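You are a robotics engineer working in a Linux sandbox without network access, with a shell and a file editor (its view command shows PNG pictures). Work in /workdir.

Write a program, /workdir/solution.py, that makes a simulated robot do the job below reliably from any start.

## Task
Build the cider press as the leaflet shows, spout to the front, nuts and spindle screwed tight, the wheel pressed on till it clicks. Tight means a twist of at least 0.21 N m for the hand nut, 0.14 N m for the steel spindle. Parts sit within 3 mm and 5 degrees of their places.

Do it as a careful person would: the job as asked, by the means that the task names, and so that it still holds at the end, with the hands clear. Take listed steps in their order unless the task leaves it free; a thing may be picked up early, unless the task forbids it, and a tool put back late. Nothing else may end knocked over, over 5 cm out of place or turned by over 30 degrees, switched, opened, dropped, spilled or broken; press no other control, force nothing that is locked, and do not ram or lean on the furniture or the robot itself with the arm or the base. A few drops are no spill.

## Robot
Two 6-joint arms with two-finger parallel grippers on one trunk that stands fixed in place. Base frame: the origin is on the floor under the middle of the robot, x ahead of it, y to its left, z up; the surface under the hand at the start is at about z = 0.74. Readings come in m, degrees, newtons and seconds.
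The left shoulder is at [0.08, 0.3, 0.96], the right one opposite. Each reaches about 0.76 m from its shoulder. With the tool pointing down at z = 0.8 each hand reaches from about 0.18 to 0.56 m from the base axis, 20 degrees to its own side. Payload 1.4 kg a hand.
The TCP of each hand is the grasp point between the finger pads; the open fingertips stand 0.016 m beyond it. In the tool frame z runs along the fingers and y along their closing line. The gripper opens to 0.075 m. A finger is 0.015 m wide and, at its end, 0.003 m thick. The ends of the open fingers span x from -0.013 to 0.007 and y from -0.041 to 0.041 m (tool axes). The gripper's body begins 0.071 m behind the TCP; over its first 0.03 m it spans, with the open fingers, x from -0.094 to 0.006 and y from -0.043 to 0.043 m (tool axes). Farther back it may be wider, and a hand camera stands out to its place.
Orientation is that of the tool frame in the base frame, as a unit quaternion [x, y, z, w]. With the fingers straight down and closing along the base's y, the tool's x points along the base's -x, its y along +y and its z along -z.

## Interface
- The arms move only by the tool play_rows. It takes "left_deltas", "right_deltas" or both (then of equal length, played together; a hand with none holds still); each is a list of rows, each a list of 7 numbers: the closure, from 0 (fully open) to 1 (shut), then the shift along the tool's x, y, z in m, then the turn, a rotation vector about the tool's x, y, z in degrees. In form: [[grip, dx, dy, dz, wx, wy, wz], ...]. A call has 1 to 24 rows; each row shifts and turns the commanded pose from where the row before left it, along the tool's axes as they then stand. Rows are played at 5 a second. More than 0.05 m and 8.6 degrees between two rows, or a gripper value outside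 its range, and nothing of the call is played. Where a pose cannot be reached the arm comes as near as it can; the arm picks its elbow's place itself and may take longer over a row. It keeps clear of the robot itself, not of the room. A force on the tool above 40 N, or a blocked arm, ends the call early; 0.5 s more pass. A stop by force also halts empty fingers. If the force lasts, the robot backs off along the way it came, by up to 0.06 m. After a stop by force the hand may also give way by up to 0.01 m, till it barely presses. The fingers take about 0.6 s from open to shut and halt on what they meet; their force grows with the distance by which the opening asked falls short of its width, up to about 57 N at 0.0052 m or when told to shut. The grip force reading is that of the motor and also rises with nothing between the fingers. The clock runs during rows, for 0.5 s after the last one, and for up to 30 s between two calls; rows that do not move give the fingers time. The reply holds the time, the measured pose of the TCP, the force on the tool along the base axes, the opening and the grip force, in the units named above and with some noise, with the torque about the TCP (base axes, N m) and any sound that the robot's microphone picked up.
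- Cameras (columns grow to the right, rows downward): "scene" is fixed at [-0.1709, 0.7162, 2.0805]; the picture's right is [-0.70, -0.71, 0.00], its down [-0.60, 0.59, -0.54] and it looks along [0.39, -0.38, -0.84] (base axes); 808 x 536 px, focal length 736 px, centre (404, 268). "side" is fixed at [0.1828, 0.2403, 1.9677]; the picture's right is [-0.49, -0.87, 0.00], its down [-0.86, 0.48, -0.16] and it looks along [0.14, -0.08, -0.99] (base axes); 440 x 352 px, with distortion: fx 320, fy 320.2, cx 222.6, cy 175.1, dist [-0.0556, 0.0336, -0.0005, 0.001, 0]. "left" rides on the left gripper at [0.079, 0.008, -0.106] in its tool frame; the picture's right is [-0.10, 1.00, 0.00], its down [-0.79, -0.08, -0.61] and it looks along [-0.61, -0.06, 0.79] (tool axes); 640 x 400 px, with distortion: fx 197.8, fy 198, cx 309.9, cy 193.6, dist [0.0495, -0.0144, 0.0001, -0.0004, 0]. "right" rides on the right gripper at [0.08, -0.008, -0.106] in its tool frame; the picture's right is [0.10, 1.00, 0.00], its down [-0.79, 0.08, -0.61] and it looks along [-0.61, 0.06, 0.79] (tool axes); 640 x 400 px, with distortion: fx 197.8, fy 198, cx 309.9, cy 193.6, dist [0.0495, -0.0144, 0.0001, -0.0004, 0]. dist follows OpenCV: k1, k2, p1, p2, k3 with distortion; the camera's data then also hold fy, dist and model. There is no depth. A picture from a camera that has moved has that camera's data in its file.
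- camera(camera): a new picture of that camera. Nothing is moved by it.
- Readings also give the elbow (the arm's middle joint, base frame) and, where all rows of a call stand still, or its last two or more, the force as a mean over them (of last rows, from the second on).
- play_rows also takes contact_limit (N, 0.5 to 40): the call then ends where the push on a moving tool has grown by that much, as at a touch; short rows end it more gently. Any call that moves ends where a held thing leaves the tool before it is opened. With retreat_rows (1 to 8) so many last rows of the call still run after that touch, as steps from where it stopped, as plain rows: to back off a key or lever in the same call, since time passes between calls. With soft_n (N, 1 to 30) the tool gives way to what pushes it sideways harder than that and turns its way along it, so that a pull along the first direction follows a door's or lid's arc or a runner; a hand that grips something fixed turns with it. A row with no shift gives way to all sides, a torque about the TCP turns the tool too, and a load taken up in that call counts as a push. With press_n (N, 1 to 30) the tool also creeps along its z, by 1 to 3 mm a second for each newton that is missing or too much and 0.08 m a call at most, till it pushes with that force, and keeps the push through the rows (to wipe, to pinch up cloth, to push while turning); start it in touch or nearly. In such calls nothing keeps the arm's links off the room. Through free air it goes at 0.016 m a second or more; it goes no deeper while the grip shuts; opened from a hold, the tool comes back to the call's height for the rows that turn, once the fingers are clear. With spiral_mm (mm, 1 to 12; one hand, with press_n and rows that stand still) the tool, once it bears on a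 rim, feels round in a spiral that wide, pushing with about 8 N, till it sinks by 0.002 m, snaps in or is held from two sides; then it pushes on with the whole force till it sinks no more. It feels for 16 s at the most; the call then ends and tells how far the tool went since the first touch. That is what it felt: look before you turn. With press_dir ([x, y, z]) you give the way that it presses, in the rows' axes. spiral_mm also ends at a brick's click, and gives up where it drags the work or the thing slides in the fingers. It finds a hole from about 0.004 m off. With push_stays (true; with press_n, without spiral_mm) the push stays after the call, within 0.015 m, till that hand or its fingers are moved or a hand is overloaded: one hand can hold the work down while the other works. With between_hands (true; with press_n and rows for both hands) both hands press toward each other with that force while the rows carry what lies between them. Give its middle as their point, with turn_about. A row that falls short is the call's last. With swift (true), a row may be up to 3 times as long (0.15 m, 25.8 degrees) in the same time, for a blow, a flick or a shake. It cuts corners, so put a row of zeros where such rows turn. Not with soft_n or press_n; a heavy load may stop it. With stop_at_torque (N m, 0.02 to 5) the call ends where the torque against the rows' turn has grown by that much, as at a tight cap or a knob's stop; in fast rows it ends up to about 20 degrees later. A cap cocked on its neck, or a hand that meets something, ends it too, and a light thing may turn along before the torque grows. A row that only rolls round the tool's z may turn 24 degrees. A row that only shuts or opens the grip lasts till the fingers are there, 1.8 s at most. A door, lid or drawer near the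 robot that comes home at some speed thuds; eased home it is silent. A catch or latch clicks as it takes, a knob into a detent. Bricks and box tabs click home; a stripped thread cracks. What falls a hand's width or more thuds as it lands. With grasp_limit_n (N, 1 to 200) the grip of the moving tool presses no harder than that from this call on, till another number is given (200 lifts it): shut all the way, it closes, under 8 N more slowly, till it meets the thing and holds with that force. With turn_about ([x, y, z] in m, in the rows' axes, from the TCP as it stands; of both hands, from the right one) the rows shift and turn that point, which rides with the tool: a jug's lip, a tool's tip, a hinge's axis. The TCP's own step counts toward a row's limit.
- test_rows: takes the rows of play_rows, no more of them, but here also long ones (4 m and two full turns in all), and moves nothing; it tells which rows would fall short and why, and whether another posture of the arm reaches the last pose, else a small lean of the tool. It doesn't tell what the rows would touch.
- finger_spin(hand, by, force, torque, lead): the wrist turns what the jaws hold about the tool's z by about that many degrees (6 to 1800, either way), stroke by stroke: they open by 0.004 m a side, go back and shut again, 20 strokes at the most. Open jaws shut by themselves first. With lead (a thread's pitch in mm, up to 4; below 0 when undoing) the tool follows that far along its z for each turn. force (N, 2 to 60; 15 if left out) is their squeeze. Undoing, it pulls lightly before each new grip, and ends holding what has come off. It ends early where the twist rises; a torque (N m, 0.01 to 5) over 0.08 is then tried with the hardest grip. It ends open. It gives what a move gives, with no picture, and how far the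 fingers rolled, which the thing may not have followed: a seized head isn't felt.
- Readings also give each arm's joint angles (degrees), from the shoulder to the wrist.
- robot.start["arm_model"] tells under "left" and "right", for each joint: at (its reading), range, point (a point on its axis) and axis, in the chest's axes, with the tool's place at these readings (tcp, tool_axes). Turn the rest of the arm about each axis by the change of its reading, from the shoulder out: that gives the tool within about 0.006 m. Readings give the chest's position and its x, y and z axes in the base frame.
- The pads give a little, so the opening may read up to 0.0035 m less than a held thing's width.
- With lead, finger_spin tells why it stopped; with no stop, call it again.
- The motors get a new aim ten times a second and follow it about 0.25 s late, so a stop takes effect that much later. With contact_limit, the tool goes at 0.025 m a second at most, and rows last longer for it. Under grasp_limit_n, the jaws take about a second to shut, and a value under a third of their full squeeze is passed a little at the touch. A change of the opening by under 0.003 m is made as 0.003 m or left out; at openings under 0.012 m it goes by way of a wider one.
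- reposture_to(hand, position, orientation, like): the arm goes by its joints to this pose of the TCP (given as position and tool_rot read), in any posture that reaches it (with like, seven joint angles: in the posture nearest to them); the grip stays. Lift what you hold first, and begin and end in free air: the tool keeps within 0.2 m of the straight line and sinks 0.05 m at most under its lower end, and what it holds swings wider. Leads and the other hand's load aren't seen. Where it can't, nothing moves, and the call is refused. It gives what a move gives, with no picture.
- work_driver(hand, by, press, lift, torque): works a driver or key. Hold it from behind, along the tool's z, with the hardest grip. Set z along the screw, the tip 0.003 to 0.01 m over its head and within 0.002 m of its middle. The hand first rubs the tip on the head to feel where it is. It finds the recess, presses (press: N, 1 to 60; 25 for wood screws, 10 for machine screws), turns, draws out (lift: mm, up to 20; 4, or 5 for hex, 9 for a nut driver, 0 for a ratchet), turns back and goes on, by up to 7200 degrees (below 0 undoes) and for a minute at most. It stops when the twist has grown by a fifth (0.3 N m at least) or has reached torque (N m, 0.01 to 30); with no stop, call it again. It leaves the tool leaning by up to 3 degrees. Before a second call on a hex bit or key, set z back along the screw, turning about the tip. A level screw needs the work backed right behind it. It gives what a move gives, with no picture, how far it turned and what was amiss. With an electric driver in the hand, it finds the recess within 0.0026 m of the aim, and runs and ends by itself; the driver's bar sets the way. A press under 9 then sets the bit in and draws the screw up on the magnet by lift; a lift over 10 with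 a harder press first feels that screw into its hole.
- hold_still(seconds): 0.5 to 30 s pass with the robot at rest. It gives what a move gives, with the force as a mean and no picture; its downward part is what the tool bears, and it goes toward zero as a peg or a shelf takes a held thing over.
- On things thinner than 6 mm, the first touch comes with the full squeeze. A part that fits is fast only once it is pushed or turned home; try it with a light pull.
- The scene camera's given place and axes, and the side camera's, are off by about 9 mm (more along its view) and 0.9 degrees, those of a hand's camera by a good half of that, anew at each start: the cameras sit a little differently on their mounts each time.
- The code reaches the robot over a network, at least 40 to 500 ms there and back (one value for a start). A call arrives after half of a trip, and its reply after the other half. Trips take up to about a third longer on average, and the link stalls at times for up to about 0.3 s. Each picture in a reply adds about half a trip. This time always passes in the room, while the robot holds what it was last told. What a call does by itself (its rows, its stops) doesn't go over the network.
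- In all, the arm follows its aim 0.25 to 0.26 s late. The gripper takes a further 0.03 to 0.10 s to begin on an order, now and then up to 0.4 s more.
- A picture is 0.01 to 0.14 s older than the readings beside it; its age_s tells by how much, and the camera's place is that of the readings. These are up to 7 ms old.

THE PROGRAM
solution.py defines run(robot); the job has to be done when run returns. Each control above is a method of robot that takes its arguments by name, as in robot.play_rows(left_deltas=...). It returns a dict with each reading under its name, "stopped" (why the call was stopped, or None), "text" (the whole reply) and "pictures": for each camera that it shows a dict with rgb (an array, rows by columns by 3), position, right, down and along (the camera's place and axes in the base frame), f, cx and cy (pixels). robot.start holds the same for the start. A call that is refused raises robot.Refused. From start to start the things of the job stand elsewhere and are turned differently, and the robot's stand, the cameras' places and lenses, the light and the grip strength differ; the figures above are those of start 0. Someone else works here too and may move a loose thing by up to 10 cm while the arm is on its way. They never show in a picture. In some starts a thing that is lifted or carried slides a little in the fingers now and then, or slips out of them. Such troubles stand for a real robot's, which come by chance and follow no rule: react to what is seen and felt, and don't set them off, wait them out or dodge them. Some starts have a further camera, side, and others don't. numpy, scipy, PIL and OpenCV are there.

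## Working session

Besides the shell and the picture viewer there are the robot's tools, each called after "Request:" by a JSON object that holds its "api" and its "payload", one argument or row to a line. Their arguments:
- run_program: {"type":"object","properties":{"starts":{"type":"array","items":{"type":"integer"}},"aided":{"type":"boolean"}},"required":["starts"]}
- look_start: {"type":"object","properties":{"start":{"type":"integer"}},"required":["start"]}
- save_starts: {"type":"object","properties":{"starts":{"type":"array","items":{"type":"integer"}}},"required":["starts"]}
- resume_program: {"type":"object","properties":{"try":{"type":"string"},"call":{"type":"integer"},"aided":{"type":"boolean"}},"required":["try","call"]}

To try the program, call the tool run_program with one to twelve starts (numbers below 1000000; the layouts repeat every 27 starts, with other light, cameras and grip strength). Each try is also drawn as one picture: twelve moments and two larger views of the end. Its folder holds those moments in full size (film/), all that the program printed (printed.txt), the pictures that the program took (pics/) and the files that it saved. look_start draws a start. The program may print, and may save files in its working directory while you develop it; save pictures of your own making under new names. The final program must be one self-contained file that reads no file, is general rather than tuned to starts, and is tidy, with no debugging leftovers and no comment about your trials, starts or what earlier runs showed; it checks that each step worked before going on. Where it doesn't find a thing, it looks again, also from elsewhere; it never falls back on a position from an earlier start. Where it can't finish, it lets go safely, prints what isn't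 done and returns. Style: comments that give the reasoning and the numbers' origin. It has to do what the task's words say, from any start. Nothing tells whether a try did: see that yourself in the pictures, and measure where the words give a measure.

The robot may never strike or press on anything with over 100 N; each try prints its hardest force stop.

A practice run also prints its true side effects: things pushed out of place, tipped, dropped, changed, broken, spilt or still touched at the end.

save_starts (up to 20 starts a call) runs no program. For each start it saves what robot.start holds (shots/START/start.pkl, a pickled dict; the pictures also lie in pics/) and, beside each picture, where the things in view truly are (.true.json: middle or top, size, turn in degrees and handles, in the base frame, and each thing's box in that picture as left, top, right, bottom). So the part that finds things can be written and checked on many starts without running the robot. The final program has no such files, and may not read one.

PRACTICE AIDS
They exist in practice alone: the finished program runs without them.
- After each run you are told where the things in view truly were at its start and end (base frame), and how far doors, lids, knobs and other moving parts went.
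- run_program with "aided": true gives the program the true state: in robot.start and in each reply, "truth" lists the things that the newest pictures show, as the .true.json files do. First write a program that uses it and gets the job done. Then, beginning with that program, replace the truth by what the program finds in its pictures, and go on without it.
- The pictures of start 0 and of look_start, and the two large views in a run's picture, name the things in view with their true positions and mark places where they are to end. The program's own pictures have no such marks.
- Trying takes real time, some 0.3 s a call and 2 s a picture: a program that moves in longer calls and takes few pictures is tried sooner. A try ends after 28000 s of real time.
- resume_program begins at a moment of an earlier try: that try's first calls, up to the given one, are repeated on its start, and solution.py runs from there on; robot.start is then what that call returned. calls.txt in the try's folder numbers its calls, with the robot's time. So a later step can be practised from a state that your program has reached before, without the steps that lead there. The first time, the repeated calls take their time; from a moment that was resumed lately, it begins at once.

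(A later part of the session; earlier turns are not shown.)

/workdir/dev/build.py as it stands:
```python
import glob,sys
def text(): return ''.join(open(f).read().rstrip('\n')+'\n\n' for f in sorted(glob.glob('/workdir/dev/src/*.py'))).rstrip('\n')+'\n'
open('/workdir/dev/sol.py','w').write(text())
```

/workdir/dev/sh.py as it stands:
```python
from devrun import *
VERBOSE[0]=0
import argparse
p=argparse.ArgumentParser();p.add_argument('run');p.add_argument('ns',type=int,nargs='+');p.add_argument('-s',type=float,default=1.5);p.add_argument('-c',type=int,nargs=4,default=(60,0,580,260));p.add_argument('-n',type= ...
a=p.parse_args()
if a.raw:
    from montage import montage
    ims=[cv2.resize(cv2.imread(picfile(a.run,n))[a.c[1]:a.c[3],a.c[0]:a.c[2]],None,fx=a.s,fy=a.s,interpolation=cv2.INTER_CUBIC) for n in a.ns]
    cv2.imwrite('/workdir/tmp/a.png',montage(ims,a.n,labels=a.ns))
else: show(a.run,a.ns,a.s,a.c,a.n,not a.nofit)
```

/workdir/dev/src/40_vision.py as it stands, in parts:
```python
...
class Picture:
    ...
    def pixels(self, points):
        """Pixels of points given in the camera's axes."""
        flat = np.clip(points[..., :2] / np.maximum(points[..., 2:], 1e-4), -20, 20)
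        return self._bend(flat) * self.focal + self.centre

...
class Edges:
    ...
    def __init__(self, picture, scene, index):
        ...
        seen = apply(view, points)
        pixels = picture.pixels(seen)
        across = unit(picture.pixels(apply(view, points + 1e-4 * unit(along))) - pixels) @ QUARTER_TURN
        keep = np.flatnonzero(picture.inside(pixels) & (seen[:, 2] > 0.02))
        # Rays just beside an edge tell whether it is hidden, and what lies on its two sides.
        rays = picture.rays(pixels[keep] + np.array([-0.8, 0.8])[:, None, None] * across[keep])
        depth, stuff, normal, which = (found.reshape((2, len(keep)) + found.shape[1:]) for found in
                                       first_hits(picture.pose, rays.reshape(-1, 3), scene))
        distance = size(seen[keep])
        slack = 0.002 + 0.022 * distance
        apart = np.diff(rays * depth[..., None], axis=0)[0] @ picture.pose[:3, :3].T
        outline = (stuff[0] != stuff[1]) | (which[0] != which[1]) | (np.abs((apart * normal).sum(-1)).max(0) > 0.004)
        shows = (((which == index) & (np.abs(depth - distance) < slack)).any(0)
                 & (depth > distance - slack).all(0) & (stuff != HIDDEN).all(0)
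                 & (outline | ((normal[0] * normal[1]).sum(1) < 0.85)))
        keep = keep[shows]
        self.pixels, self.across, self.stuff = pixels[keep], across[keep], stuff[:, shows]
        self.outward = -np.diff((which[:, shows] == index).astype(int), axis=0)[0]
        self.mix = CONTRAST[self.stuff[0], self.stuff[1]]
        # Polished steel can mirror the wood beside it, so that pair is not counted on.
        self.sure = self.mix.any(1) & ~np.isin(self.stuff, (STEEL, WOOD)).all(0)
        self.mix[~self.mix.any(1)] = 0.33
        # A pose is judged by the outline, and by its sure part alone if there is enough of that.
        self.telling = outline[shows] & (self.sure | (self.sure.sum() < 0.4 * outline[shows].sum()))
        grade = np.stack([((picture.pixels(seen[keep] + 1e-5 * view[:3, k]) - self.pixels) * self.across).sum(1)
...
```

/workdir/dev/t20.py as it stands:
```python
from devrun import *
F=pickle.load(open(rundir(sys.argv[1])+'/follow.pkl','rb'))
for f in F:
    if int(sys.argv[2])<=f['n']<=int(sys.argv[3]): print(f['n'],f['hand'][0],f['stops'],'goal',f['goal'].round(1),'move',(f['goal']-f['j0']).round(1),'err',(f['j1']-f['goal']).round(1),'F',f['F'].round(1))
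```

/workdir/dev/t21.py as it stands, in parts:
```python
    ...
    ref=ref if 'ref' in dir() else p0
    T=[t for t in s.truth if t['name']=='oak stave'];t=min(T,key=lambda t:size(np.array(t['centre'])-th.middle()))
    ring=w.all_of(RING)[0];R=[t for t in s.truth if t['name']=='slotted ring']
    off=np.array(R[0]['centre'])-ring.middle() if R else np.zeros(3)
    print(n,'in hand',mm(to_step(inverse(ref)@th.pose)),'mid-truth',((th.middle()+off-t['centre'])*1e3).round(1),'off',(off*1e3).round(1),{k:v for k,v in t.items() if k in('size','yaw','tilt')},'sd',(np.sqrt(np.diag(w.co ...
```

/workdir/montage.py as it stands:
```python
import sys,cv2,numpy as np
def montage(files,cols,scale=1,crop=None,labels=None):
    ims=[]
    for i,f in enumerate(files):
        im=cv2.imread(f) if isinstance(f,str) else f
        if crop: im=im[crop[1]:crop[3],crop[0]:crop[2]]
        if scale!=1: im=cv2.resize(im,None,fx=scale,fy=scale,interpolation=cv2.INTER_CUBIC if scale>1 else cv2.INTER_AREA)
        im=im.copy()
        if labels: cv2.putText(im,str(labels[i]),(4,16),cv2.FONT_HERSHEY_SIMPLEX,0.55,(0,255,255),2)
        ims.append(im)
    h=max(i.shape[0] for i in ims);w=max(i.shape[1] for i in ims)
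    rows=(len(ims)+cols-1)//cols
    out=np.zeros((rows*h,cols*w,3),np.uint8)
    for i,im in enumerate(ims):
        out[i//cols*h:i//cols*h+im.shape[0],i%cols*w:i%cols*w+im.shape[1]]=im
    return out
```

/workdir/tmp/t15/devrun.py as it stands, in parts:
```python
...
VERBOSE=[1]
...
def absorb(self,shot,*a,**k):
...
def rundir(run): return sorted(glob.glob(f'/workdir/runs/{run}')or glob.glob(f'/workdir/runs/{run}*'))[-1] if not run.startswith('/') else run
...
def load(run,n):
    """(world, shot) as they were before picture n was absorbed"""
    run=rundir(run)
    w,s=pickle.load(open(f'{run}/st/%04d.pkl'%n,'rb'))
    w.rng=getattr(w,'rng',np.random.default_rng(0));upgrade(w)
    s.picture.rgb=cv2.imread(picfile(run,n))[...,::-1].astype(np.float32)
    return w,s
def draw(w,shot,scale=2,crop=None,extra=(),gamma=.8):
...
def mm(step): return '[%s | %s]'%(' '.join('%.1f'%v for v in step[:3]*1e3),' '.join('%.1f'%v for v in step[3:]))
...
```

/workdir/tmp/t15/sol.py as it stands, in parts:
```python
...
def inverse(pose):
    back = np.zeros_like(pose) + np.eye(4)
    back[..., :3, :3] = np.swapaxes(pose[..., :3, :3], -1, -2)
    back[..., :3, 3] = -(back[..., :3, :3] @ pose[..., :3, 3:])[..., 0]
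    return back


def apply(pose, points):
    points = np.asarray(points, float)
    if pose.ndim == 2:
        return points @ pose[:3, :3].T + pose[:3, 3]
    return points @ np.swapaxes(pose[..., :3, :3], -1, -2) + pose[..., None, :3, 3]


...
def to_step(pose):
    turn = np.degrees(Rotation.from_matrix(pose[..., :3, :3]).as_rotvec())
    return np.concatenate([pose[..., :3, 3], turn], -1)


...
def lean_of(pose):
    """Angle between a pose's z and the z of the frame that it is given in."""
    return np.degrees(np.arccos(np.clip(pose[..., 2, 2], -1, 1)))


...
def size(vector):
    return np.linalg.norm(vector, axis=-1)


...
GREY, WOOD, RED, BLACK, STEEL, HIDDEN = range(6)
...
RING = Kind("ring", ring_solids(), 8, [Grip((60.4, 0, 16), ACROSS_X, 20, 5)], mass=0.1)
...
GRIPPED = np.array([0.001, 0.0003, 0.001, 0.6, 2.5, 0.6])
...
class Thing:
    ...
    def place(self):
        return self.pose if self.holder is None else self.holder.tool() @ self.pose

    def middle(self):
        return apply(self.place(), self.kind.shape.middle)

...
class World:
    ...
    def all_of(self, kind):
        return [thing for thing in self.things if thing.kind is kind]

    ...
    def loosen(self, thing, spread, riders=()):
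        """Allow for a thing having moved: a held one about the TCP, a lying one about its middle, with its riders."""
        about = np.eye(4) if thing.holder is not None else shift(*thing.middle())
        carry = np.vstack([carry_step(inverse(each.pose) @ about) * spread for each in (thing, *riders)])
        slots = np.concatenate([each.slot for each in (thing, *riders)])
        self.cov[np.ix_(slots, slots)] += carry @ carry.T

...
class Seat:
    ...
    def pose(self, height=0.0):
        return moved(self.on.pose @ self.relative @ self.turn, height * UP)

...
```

View /workdir/tmp/a.png

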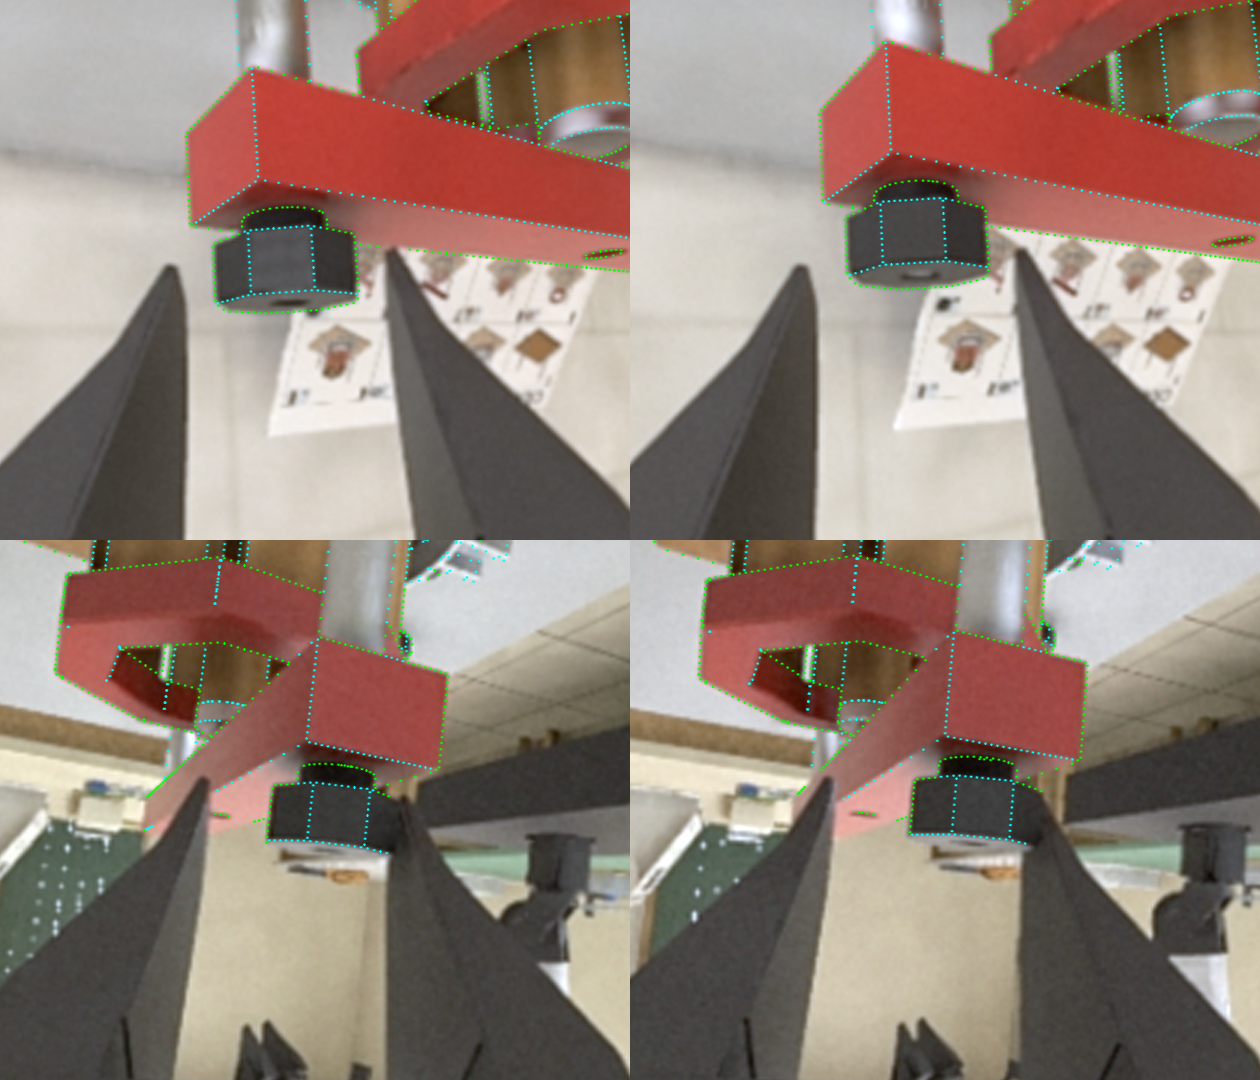

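```bash
cd /workdir/dev; python t20.py 035_start1 640 660; python t20.py 035_start1 745 770;  python t20.py 035_start15 805 825; python t20.py 035_start15 900 932
```

```text
640 l 1 goal [-40.5  32.2  74.1  42.3 -34.1 -48.3] move [-0.3 -0.2  0.   0.   0.   0. ] err [ 0.   0.  -0.   0.1  0.1 -0. ] F [-0.3  0.6  0.3]
643 l 13 goal [-23.7  29.3  79.3  36.1  35.2  39.2] move [16.7 -2.8  5.1 -6.2 69.3 87.5] err [-0.2  0.1  0.1 -0.3 -0.4 -0.9] F [ 1.8 -0.7 -0.4]
645 l 13 goal [-40.5  31.9  74.5  42.  -34.  -48.3] move [-16.6   2.7  -5.1   6.4 -68.8 -86.5] err [-0.2 -0.1 -0.1  0.3  0.1  0. ] F [-0.2 -1.   0.6]
648 l 13 goal [-24.   28.8  80.3  35.1  34.5  38. ] move [16.7 -3.   5.9 -7.2 68.5 86.1] err [ 0.1 -0.1  0.1 -0.1 -0.4 -0.7] F [-0.2 -0.2 -0.2]
650 l 13 goal [-40.8  32.5  73.5  43.1 -34.6 -49.6] move [-17.    3.8  -6.6   7.9 -68.8 -86.9] err [-0.3 -0.1  0.1  0.  -0.   0. ] F [-0.1  0.6 -1.5]
653 l 13 goal [-24.1  28.3  81.2  34.1  33.9  36.9] move [16.9 -4.   7.3 -9.  68.7 86.2] err [-0.   0.1 -0.4  0.6 -0.7 -0.4] F [ 2.4 -1.4  2. ]
655 l 13 goal [-40.9  33.1  72.7  44.2 -35.2 -50.8] move [-16.8   4.6  -8.    9.5 -68.4 -87.2] err [-0.  -0.3  0.2 -0.2  0.   0.2] F [-0.3  0.4 -0.2]
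658 l 13 goal [-24.2  27.9  82.   32.9  33.   35.4] move [ 16.9  -4.8   9.1 -11.3  68.4  85.9] err [-0.1 -0.1 -0.2  0.3 -0.2 -0.5] F [-0.7  0.  -0.7]
660 l 13 goal [-40.9  33.7  71.6  45.6 -35.9 -52.3] move [-16.6   6.1 -10.2  12.3 -68.7 -87.2] err [ 0.1 -0.2 -0.   0.2 -0.   0.3] F [-2.3  1.4 -0.7]
745 l 13 goal [-42.1  46.7  49.5  69.5 -41.5 -74.3] move [-15.   23.9 -40.7  47.7 -62.7 -92. ] err [ 0.2  1.4 -3.1  1.5  0.1  0.2] F [-1.6  1.9 -0.8]
748 l 13 goal [-27.1  23.1  91.5  20.9  20.7  18. ] move [ 14.9 -25.4  47.8 -53.   62.3  92.1] err [ 0.  -0.5 -1.2  1.  -0.1 -0.9] F [-2.9  2.   1.7]
750 l 13 goal [-42.   47.1  48.7  70.2 -41.6 -75. ] move [-15.   24.6 -41.5  48.2 -62.4 -91.9] err [ 0.1  0.7 -1.7  1.   0.  -0.1] F [-1.9  2.2 -0.6]
753 l 13 goal [-27.2  23.   91.8  20.6  20.2  17.5] move [ 14.8 -24.6  44.5 -50.8  61.8  92.4] err [ 0.1  0.2 -1.   0.9 -0.3 -0.3] F [0.1 0.2 0.3]
755 l 13 goal [-42.1  47.8  47.7  71.3 -41.8 -75.8] move [-14.8  24.6 -43.1  49.7 -61.6 -93. ] err [ 0.   0.6 -1.7  0.9 -0.   0. ] F [ 0.3 -1.   0.3]
758 l 2 goal [-41.7  39.2  63.2  55.2 -39.  -62.6] move [  0.3  -8.9  16.5 -16.8   3.   12.9] err [ 0.2  0.8 -1.8  1.6 -0.5 -0.3] F [-0.3  0.6  0.9]
759 l 2 goal [-40.8  32.9  74.3  42.3 -34.6 -49.9] move [  0.7  -7.   13.  -14.6   4.9  13. ] err [ 0.2  0.3 -1.   0.8 -0.5  0.1] F [ 0.3 -0.7  0.2]
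760 l 2 goal [-39.5  28.2  82.5  32.3 -28.7 -38.4] move [  1.   -5.    9.2 -10.8   6.4  11.5] err [-0.   0.2 -0.7  0.5 -0.8  0. ] F [-0.3 -0.4 -0.8]
761 l 2 goal [-37.9  24.8  88.4  24.9 -21.7 -27.9] move [ 1.6 -3.6  6.6 -7.9  7.7 10.4] err [ 0.1  0.2 -0.8  0.5 -0.8 -0. ] F [ 0.4 -0.5  0.3]
762 l 2 goal [-36.   22.5  92.4  19.9 -13.9 -18.4] move [ 1.8 -2.6  4.8 -5.6  8.6  9.6] err [-0.1  0.2 -0.8  0.5 -0.7  0.2] F [ 1.9 -0.2 -0.2]
763 l 2 goal [-33.9  21.2  94.7  17.   -5.5  -9.4] move [ 2.2 -1.6  3.1 -3.4  9.1  8.8] err [-0.1  0.3 -0.9  0.6 -0.6  0.2] F [-1.5  0.3  0. ]
764 l 2 goal [-31.7  20.8  95.4  16.1   3.1  -0.7] move [ 2.3 -0.7  1.6 -1.5  9.2  8.5] err [-0.1  0.3 -1.1  0.8 -0.6  0.2] F [ 0.9 -0.6  0.1]
765 l 2 goal [-29.4  21.3  94.6  17.2  11.7   8.1] move [2.3 0.2 0.3 0.2 9.2 8.5] err [-0.   0.2 -0.7  0.4 -0.4  0.2] F [-0.8 -0.4  1.3]
766 l 2 goal [-27.3  22.8  92.1  20.3  20.   17.2] move [ 2.1  1.3 -1.8  2.8  8.7  8.9] err [ 0.   0.2 -0.8  0.5 -0.4  0.1] F [-0.1 -0.1 -0.5]
768 l 13 goal [-42.2  48.   47.2  71.7 -41.8 -76.3] move [-14.7  25.1 -44.2  51.1 -61.2 -93.4] err [ 0.  -0.1 -1.4  0.6  0.1  0.4] F [-3.2  2.9 -1.7]
805 r 1 goal [ 16.4  36.1  68.4  57.5 -46.2 -64.4] move [0.  0.  0.4 0.  0.  0. ] err [-0.2 -0.1  0.6 -0.3 -0.1  0. ] F [-1.7  0.3 -0.5]
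806 r 1 goal [ 16.2  35.6  69.   57.2 -46.3 -64.3] move [ 0.  -0.4  0.   0.   0.   0. ] err [ 0.1  0.2 -0.2 -0.   0.1 -0. ] F [0.  0.8 0.9]
808 r 1 goal [ 16.3  35.7  68.8  57.2 -46.3 -64.4] move [-0.1 -0.1  0.   0.   0.   0. ] err [-0.   0.1 -0.1  0.1 -0.  -0. ] F [0.1 0.  0. ]
810 r 13 goal [34.2 18.3 98.3 19.2 23.8 27.1] move [ 17.9 -17.6  29.6 -37.9  70.1  91.6] err [ 0.1  0.2  0.1 -0.4  0.2 -0.8] F [ 0.7  1.7 -0.5]
812 r 13 goal [ 16.2  35.9  68.7  57.3 -46.6 -64.3] move [-17.9  17.4 -29.7  38.3 -70.4 -90.5] err [ 0.2 -0.6  0.6 -0.4  0.2  0.4] F [-0.7  0.1 -0.9]
815 r 13 goal [34.  18.  98.9 18.5 23.2 26.2] move [ 17.7 -17.3  29.7 -38.   69.3  90. ] err [ 0.2  0.  -0.1 -0.2  0.3 -0.8] F [ 1.1 -0.4  0.6]
817 r 13 goal [ 16.1  36.5  67.6  58.5 -46.8 -65.6] move [-18.1  18.5 -31.   40.  -70.5 -91. ] err [ 0.2 -0.2  0.1 -0.1  0.3  0.1] F [-0.8 -1.6  0.1]
820 r 13 goal [33.9 17.8 99.2 18.  22.7 25.6] move [ 17.6 -18.4  31.4 -40.1  69.2  91.1] err [ 0.1  0.1 -0.2 -0.1  0.3 -0.9] F [ 1.5 -0.3  0.7]
822 r 13 goal [ 16.1  37.   66.9  59.4 -47.  -66.5] move [-18.   19.  -32.1  41.6 -70.1 -91.1] err [ 0.1 -0.6  1.2 -1.   0.2  0.6] F [-1.6  0.2 -0.7]
825 r 13 goal [33.7 17.6 99.7 17.4 22.1 24.9] move [ 17.5 -18.7  31.6 -40.6  68.8  90.8] err [ 0.1  0.   0.3 -0.6 -0.  -1. ] F [ 1.   1.8 -1.4]
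900 r 13 goal [ 29.9  15.3 104.7  10.9   7.6  10.6] move [ 13.9 -38.4  65.7 -76.7  56.5  99.6] err [ 0.2  0.7  0.2 -0.8  0.2 -0.8] F [ 3.1  1.7 -0.5]
902 r 13 goal [ 15.7  55.9  34.1  92.  -49.  -91.8] move [ -14.3   39.9  -70.8   81.9  -57.  -101.7] err [ 0.3 -0.7  1.4 -4.7 -0.3  4.5] F [-16.7  -6.5   2.6]
905 r 13 goal [ 30.4  15.5 104.4  11.2   9.9  12.6] move [ 14.2 -39.3  67.8 -76.4  59.1  95.4] err [ 0.2  0.6  0.2 -1.5  0.3 -0.9] F [ 3.5  1.  -0.8]
907 r 13 goal [ 15.7  52.   41.6  85.6 -49.1 -88.2] move [-15.   35.8 -63.2  76.  -59.4 -99.8] err [ 0.2  0.1 -0.1  0.   0.2  0. ] F [ 2.5 -0.5  0.5]
910 r 13 goal [ 30.4  15.5 104.5  11.1   9.4  12.3] move [ 14.5 -36.4  62.3 -73.9  58.3 100.3] err [ 0.4  0.4  0.2 -0.6  0.5 -0.7] F [1.6 1.1 0.3]
912 r 13 goal [ 15.7  52.5  40.7  86.6 -49.2 -88.9] move [ -14.9   36.5  -64.    76.1  -59.1 -100.4] err [ 0.3 -0.2  0.5 -0.7  0.2  0.6] F [ 0.6 -0.1 -0.3]
915 r 13 goal [ 30.   15.4 104.8  10.8   8.3  11.3] move [ 14.  -37.   63.1 -74.6  57.3  99.8] err [ 0.1  0.6  0.3 -1.3 -0.1 -1. ] F [ 2.7  2.3 -1.1]
917 r 13 goal [ 15.7  54.4  37.2  89.5 -49.1 -90.6] move [ -14.4   38.3  -67.9   80.   -57.3 -100.8] err [ 0.1 -0.3  0.7 -2.5  0.   0.3] F [2.  0.7 0.8]
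920 r 2 goal [ 15.7  42.9  57.9  69.7 -48.6 -76.5] move [ -0.1 -11.3  19.9 -18.4   0.4  12.3] err [ 0.2 -0.1  0.7 -1.1  0.1  1. ] F [1.1 0.2 0.2]
921 r 2 goal [ 16.2  34.4  72.7  52.6 -46.2 -61.6] move [  0.2  -8.4  14.1 -16.1   2.4  13.9] err [ 0.1  0.2  0.4 -0.9 -0.2  0.3] F [ 0.6 -0.1  0.7]
922 r 2 goal [ 17.1  28.1  83.7  38.5 -41.8 -47.8] move [  0.8  -6.5  10.6 -13.2   4.6  13.5] err [ 0.3  0.3  0.1 -0.5 -0.3  0. ] F [1.7 0.3 0.2]
923 r 2 goal [ 18.4  23.2  91.9  27.6 -35.7 -35.6] move [  1.   -5.2   8.1 -10.4   6.3  12.2] err [ 0.3  0.5 -0.2 -0.2 -0.4 -0.4] F [-0.3  0.   0.1]
924 r 2 goal [ 20.2  19.6  98.   19.5 -28.3 -24.8] move [ 1.5 -4.1  6.3 -7.9  7.7 11.2] err [ 0.3  0.5 -0.3 -0.  -0.3 -0.8] F [ 0.8  0.2 -0.1]
925 r 2 goal [ 22.3  17.1 102.1  14.1 -20.  -15.1] move [ 1.9 -3.   4.5 -5.4  8.7 10.5] err [ 0.4  0.5 -0.3 -0.2  0.2 -0.2] F [-0.1  0.4  0.4]
926 r 2 goal [ 24.7  15.5 104.6  10.9 -11.   -6.2] move [ 2.  -2.1  2.8 -3.   8.8  9.1] err [ 0.2  0.6 -0.4 -0.   0.5 -0.1] F [0.3 0.6 0.1]
927 r 2 goal [ 27.3  15.  105.5   9.8  -1.7   2.3] move [ 2.4 -1.2  1.3 -1.1  8.9  8.7] err [ 0.2  0.5 -0.1 -0.4  0.3 -0.3] F [ 1.6  0.3 -0.3]
928 r 2 goal [ 29.8  15.3 104.9  10.7   7.7  10.7] move [ 2.4 -0.1 -0.6  1.3  9.1  8.8] err [ 0.1  0.4  0.1 -0.8  0.1 -0.4] F [ 2.   0.9 -0.7]
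930 r 13 goal [ 15.6  55.7  34.8  91.4 -49.1 -91.7] move [ -14.3   39.9  -70.2   81.5  -56.9 -102. ] err [ 0.2 -0.   0.2 -3.6 -0.2  4.1] F [-18.7  -7.3   1.3]
```

```bash
cd /workdir/dev; cp -r src src_old7; python - <<'E'
import re
p='src/40_vision.py';s=open(p).read()
old=s[s.index("        distance = size(seen[keep])\n"):s.index("        keep = keep[shows]\n")]
new='''        hits, distance = apply(picture.pose, rays * depth[..., None]), size(seen[keep])
        slack = 0.002 + 0.022 * distance
        outline = (stuff[0] != stuff[1]) | (which[0] != which[1]) | (np.abs(((hits[1] - hits[0]) * normal).sum(-1)).max(0) > 0.004)
        # A face that is seen at a glance is hit far from its edge, and its crease blurs into the outline beside it.
        own = (which == index) & ((np.abs(depth - distance) < slack)
                                  | (np.abs(((hits - apply(pose, points[keep])) * normal).sum(-1)) < 1e-5))
        glancing = (np.abs((rays @ picture.pose[:3, :3].T * normal).sum(-1)) < 0.08).any(0)
        shows = (own.any(0) & (own | (depth > distance - slack)).all(0) & (stuff != HIDDEN).all(0)
                 & (outline | ((normal[0] * normal[1]).sum(1) < 0.85) & ~glancing))
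'''
s=s.replace(old,new)
open(p,'w').write(s)
E
python build.py
cat > t22.py <<'E'
"""replay the pictures of a held thing, carrying its pose and covariance on"""
from devrun import *
VERBOSE[0]=0
run=rundir(sys.argv[1]);w=None
for n in map(int,sys.argv[2:]):
    w2,s=load(run,n)
    if w is None: w=w2;ref=s.arm.held.pose.copy()
    else:
        for a,b in zip(w.arms,w2.arms): a.joints=b.joints;a.width=b.width
        s.arm=w.arms[w2.arms.index(s.arm)]
    a=s.arm;th=a.held
    if n==int(sys.argv[3]): w.loosen(th,GRIPPED)
    w.absorb(s)
    T=[t for t in s.truth if t['name']=='oak stave'];t=min(T,key=lambda t:size(np.array(t['centre'])-th.middle()))
    ring=w.all_of(RING)[0];R=[t for t in s.truth if t['name']=='slotted ring']
    off=np.array(R[0]['centre'])-ring.middle() if R else np.zeros(3)
    print(n,'in hand',mm(to_step(inverse(ref)@th.pose)),'mid-truth',((th.middle()+off-t['centre'])*1e3).round(1),'lean %.1f'%lean_of(th.place()),t.get('tilt'),'m%.2f/%d'%(th.match,th.points))
E
python t22.py 035_start2 233 237 241 248 255 259 261; python sh.py 035_start2 237 261 -s 3.5 -c 240 0 400 240
```

```text
233 in hand [0.4 0.1 -0.4 | -0.0 -0.3 -0.2] mid-truth [ 1.5 -0.8  0.8] lean 0.7 0 m0.81/42
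237 in hand [0.4 -0.2 -0.3 | -0.3 -0.7 0.3] mid-truth [1.  1.  1.1] lean 0.6 0 m0.72/106
241 in hand [3.1 0.1 0.2 | -0.2 -2.5 0.2] mid-truth [-0.6  1.7  1. ] lean 1.9 1 m0.79/117
248 in hand [3.3 0.2 0.3 | -0.2 -2.8 0.3] mid-truth [-0.2  1.5  1. ] lean 2.0 1 m0.79/112
255 in hand [3.3 0.3 0.3 | -0.1 -2.8 0.3] mid-truth [-0.2  2.   1. ] lean 1.0 2 m0.79/108
259 in hand [3.1 0.3 0.3 | -0.1 -2.8 0.4] mid-truth [-0.4  1.1  0.9] lean 0.6 2 m0.78/105
261 in hand [3.1 0.3 0.3 | -0.1 -2.9 0.4] mid-truth [0.1 1.6 1.5] lean 0.7 2 m0.74/109
```

View /workdir/tmp/a.png

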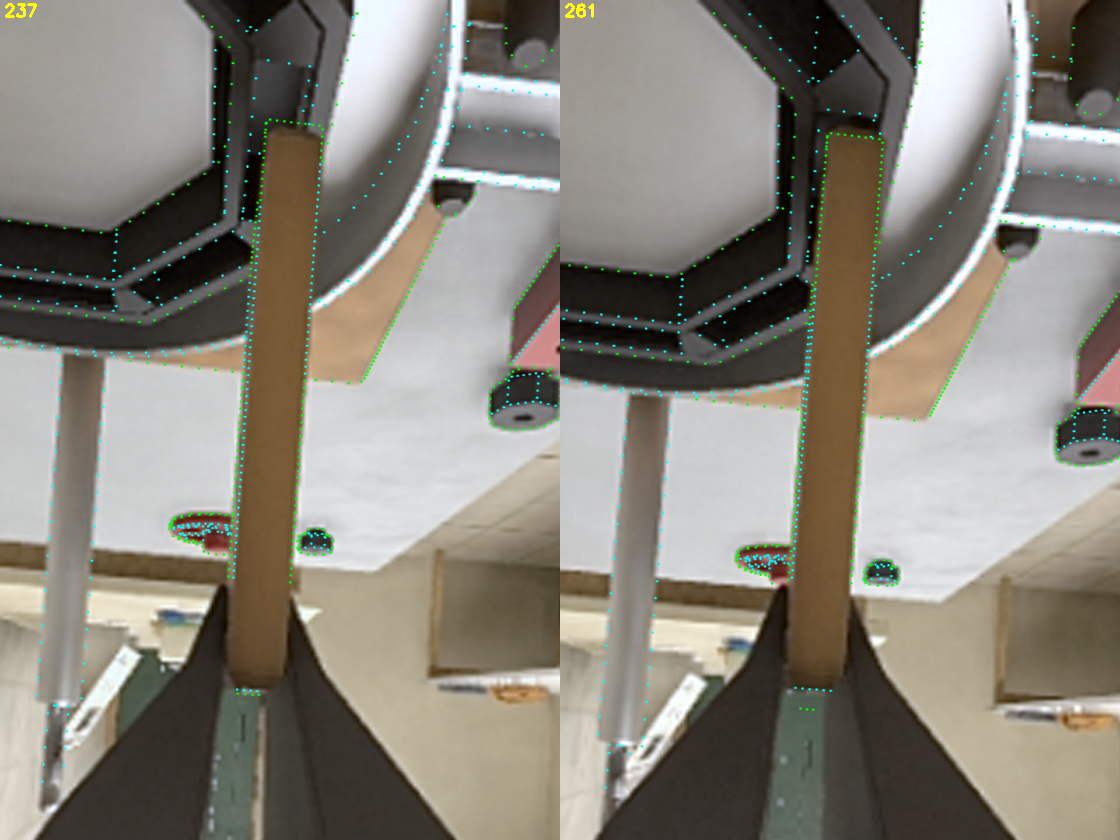

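```bash
cd /workdir/dev; python - <<'E'
p='src/40_vision.py';s=open(p).read()
s=s.replace('''        glancing = (np.abs((rays @ picture.pose[:3, :3].T * normal).sum(-1)) < 0.08).any(0)
        shows = (own.any(0) & (own | (depth > distance - slack)).all(0) & (stuff != HIDDEN).all(0)
                 & (outline | ((normal[0] * normal[1]).sum(1) < 0.85) & ~glancing))
''','''        blurred = own.all(0) & (np.abs((rays @ picture.pose[:3, :3].T * normal).sum(-1)) < 0.08).any(0)
        shows = (own.any(0) & (own | (depth > distance - slack)).all(0) & (stuff != HIDDEN).all(0) & ~blurred
                 & (outline | ((normal[0] * normal[1]).sum(1) < 0.85)))
''')
open(p,'w').write(s)
E
python build.py; cat > t23.py <<'E'
from devrun import *
from montage import montage
VERBOSE[0]=0
ims=[];lab=[]
for run in ('035_start1','035_start15','035_start7','035_start9'):
    run='/workdir/runs/'+run;k=0
    L=open(run+'/printed.txt').read().split('\n')
    for i,l in enumerate(L):
        if l.startswith('    take stave'):
            ns=[int(x.split()[0][1:]) for x in L[i:i+9] if x.startswith('  #') and 'sta*' in x][:2]
            for n in ns[1:2] if k%2 else ns[:1]:
                w,s=load(run,n);w.absorb(s);th=s.arm.held
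                p=s.picture.pixels(apply(inverse(s.picture.pose)@th.place(),[[0,0,0.008]]))[0].astype(int);y=max(p[1]-35,0)
                raw=cv2.resize(np.clip((s.picture.rgb[y:y+60,p[0]-40:p[0]+40,::-1]/1.2)**.7*255,0,255).astype(np.uint8),None,fx=4,fy=4,interpolation=cv2.INTER_CUBIC)
                ims.append(draw(w,s,4,(p[0]-40,y,p[0]+40,y+60),gamma=.6));lab.append(n)
            k+=1
cv2.imwrite('/workdir/tmp/a.png',montage(ims[:20],4,labels=lab[:20]))
E
python t23.py
```

```text
(no output)
```

View /workdir/tmp/a.png

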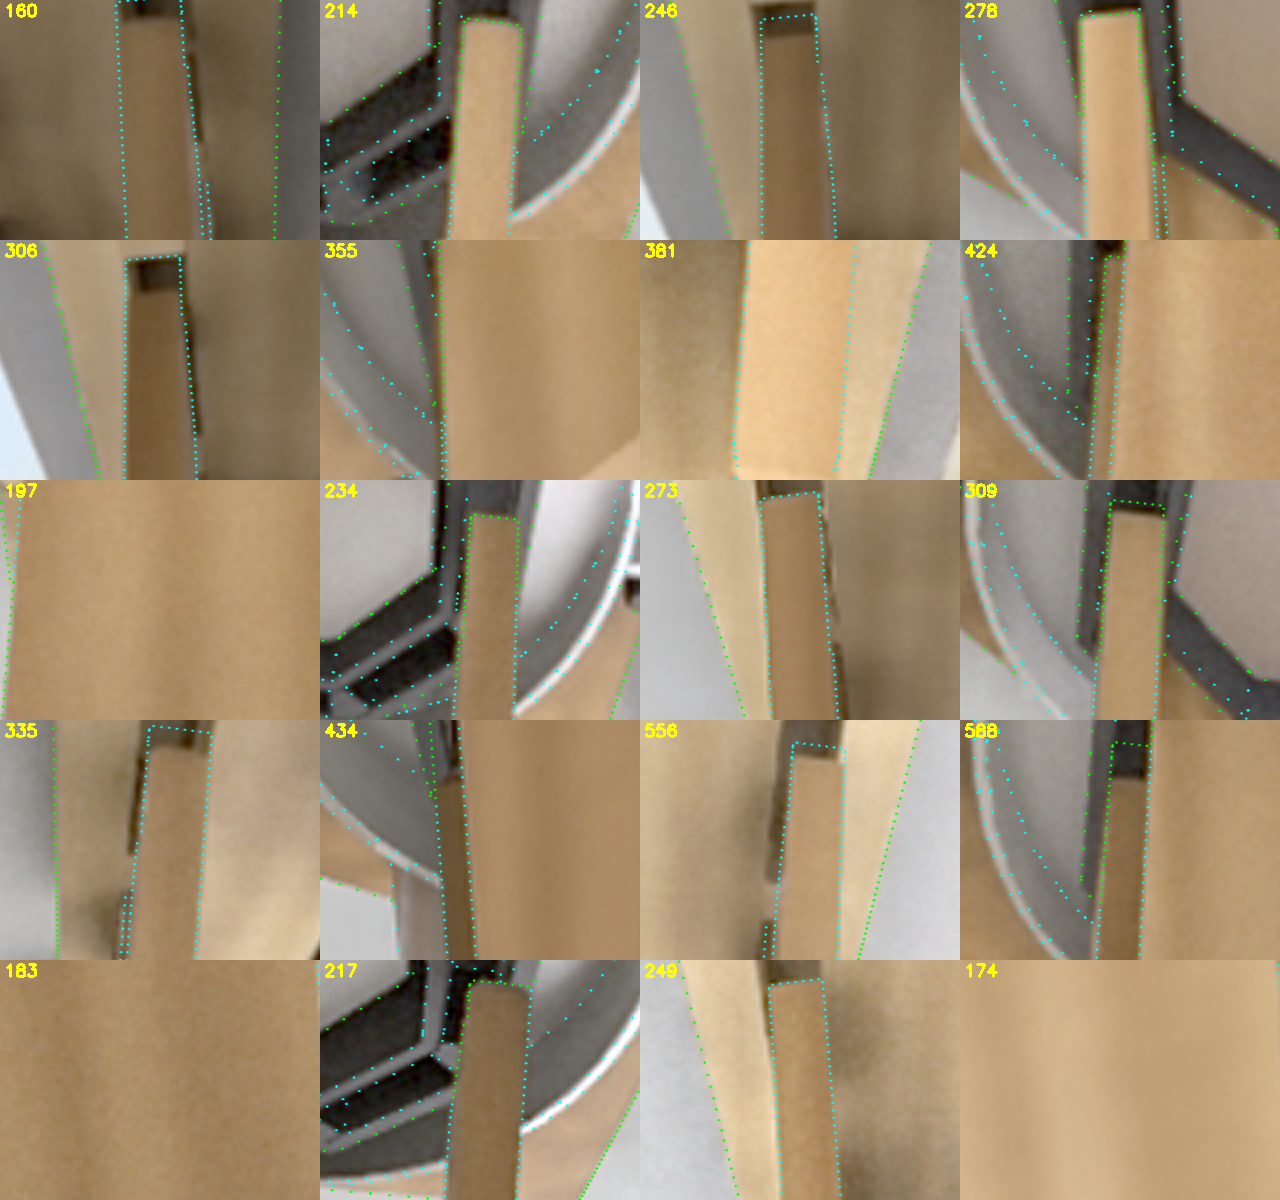

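```bash
cd /workdir/dev; cat > t24.py <<'E'
from devrun import *
VERBOSE[0]=0
for run in ('035_start1','035_start15','035_start7','035_start9','035_start13','035_start2'):
    run='/workdir/runs/'+run
    L=open(run+'/printed.txt').read().split('\n')
    for i,l in enumerate(L):
        if l.startswith('    take '+sys.argv[1]):
            j=next((j for j in range(i+1,len(L)) if L[j].startswith(('    hover','While','    direct'))),None)
            if j is None or not L[j].startswith('    hover'): continue
            ns=[int(x.split()[0][1:]) for x in L[i:j] if x.startswith('  #') and '*' in x]
            w,s=load(run,ns[0]);p0=s.arm.held.pose.copy()
            w,s=load(run,ns[-1]);th=s.arm.held;w.absorb(s)
            T=[t for t in s.truth if sys.argv[1] in t['name']];t=min(T,key=lambda t:size(np.array(t['centre'])-th.middle()))
            ring=w.all_of(RING)[0];R=[t for t in s.truth if t['name']=='slotted ring'];off=np.array(R[0]['centre'])-ring.middle() if R else np.zeros(3)
            d=(th.middle()+off-t['centre'])@th.place()[:3,:3];sg=np.sign(th.pose[2,:3]);sg[2]=1
            e=to_step(inverse(p0)@th.pose);foot=e[:3]*sg;top=(apply(inverse(p0)@th.pose,[0,0,.086])-[0,0,.086])*sg
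            print(run[-7:],ns[-1],l[15:36],'foot',(foot*1e3).round(1),'grip',(top*1e3).round(1),'mid-truth',(d*sg*1e3).round(1),'lean %.1f'%lean_of(th.place()),t.get('tilt'),'m%.2f'%th.match)
E
python t24.py stave
```

```text
_start1 185 left grip 0 tilt 42 a foot [ 2.9 -0.5  0.4] grip [ 1.7 -0.4  0.4] mid-truth [2.1 0.  0.8] lean 2.8 3 m0.92
_start1 218 right grip 0 tilt 42  foot [ 1.6 -0.3  0.4] grip [-0.2 -0.   0.3] mid-truth [-0.4 -0.5  1.6] lean 2.2 4 m1.00
_start1 252 left grip 0 tilt 27 a foot [-0.4  0.5 -1.3] grip [ 1.   0.6 -1.4] mid-truth [ 3.5 -0.4 -1.3] lean 2.2 1 m0.90
_start1 283 left grip 0 tilt 33 a foot [-4.6 -0.   0.7] grip [-2.3  0.2  0.6] mid-truth [-1.1 -0.3  0.1] lean 2.3 1 m0.87
_start1 313 left grip 0 tilt 24 a foot [-4.6 -0.6  0.2] grip [-1.9  0.2  0.2] mid-truth [-2.7 -1.   0.4] lean 1.0 2 m0.77
_start1 358 left grip 0 tilt 35 a foot [ 1.2 -0.5  0.2] grip [0.2 0.4 0.2] mid-truth [ 2.2 -0.1  0.6] lean 0.6 1 m0.92
_start1 389 right grip 0 tilt 48  foot [ 1.4 -0.2  0.6] grip [1.5 0.  0.6] mid-truth [0.4 0.6 1.5] lean 2.8 3 m0.95
_start1 426 right grip 0 tilt 42  foot [ 1.9 -0.1  0.4] grip [ 0.1 -0.   0.4] mid-truth [1.3 0.2 1.3] lean 2.2 4 m0.91
start15 208 right grip 1 tilt 48  foot [-0.2  3.6 -0.1] grip [-0.2  0.2 -0.2] mid-truth [-0.4  2.2  0.4] lean 1.7 2 m1.00
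start15 247 right grip 0 tilt 24  foot [ 2.1 -0.4  2.7] grip [0.7 0.2 2.7] mid-truth [-0.8 -0.4  3.2] lean 1.8 3 m0.94
start15 280 left grip 0 tilt 36 a foot [-0.2 -0.2 -0.3] grip [ 0.6  0.1 -0.3] mid-truth [ 2.5 -0.6 -0.1] lean 2.0 2 m1.00
start15 317 right grip 0 tilt 33  foot [-3.1  0.   0.4] grip [-1.5 -0.3  0.4] mid-truth [-1.5 -0.5  1.1] lean 1.7 1 m0.89
start15 367 right grip 0 tilt 48  foot [ 2.  -0.8  3.2] grip [-5.9  0.4  2.8] mid-truth [-2.8  0.5  3.6] lean 1.9 8 m0.96
start15 441 left grip 0 tilt 48 a foot [-7.8 -1.  -1. ] grip [-0.8 -0.  -1.3] mid-truth [-3.5 -0.3 -2. ] lean 1.7 3 m0.87
start15 564 right grip 0 tilt 30  foot [-5.6 -0.6 -0.2] grip [-2.1  0.2 -0.3] mid-truth [-2.6 -0.1  0.3] lean 1.9 1 m0.85
start15 594 right grip 0 tilt 30  foot [ 3.  -0.8 -1.2] grip [-1.5  0.2 -1.3] mid-truth [ 1.6 -0.1 -1.4] lean 2.0 5 m1.00
_start7 191 left grip 1 tilt 45 a foot [-0.4  2.9  0. ] grip [-0.1 -1.6 -0.1] mid-truth [-0.9  1.2  0. ] lean 2.5 4 m1.00
_start7 224 right grip 0 tilt 51  foot [1.3 0.  0.9] grip [-0.5  0.3  0.8] mid-truth [ 1.2 -0.4  0.8] lean 1.6 3 m0.84
_start7 258 left grip 0 tilt 36 a foot [ 0.5  0.  -0.7] grip [ 1.4  0.1 -0.7] mid-truth [ 3.7  0.5 -0.4] lean 2.5 2 m1.00
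_start9 187 left grip 1 tilt 54 a foot [-0.9  2.9  0.1] grip [0.2 0.3 0. ] mid-truth [0.3 1.6 0.3] lean 2.1 3 m0.98
_start9 217 right grip 0 tilt 48  foot [-0.7 -0.8  0.1] grip [-0.1 -0.5  0.1] mid-truth [ 2.  -0.3  0.9] lean 2.6 2 m1.00
_start9 245 left grip 0 tilt 36 a foot [-5.5 -0.4 -0.1] grip [-1.7 -0.5 -0.1] mid-truth [-1.  -0.1  0.2] lean 1.6 1 m0.84
start13 216 left grip 1 tilt 45 a foot [-0.5  4.6 -0.2] grip [-0.2  1.7 -0.3] mid-truth [-0.6  1.6  1.8] lean 2.6 3 m1.00
start13 255 left grip 0 tilt 33 a foot [ 4.5 -0.1 -1.6] grip [ 0.1  0.1 -1.7] mid-truth [ 1.5  0.7 -0.7] lean 2.6 6 m1.00
start13 309 left grip 0 tilt 36 a foot [ 0.4 -0.1 -2. ] grip [ 1.5  0.2 -2. ] mid-truth [ 3.5 -0.1 -0. ] lean 2.6 4 m1.00
_start2 196 left grip 1 tilt 48 a foot [-0.4  3.   0.6] grip [-0.2 -1.6  0.4] mid-truth [1.  0.8 1.5] lean 2.6 4 m0.99
_start2 261 right grip 0 tilt 51  foot [ 2.4 -0.4  1.6] grip [-5.7  0.   1.2] mid-truth [-1.3  0.   2.7] lean 3.3 2 m0.78
_start2 315 right grip 0 tilt 51  foot [ 2.1 -0.6  0.7] grip [-1.8 -0.5  0.6] mid-truth [1.6 0.4 1.4] lean 3.1 1 m0.83
```

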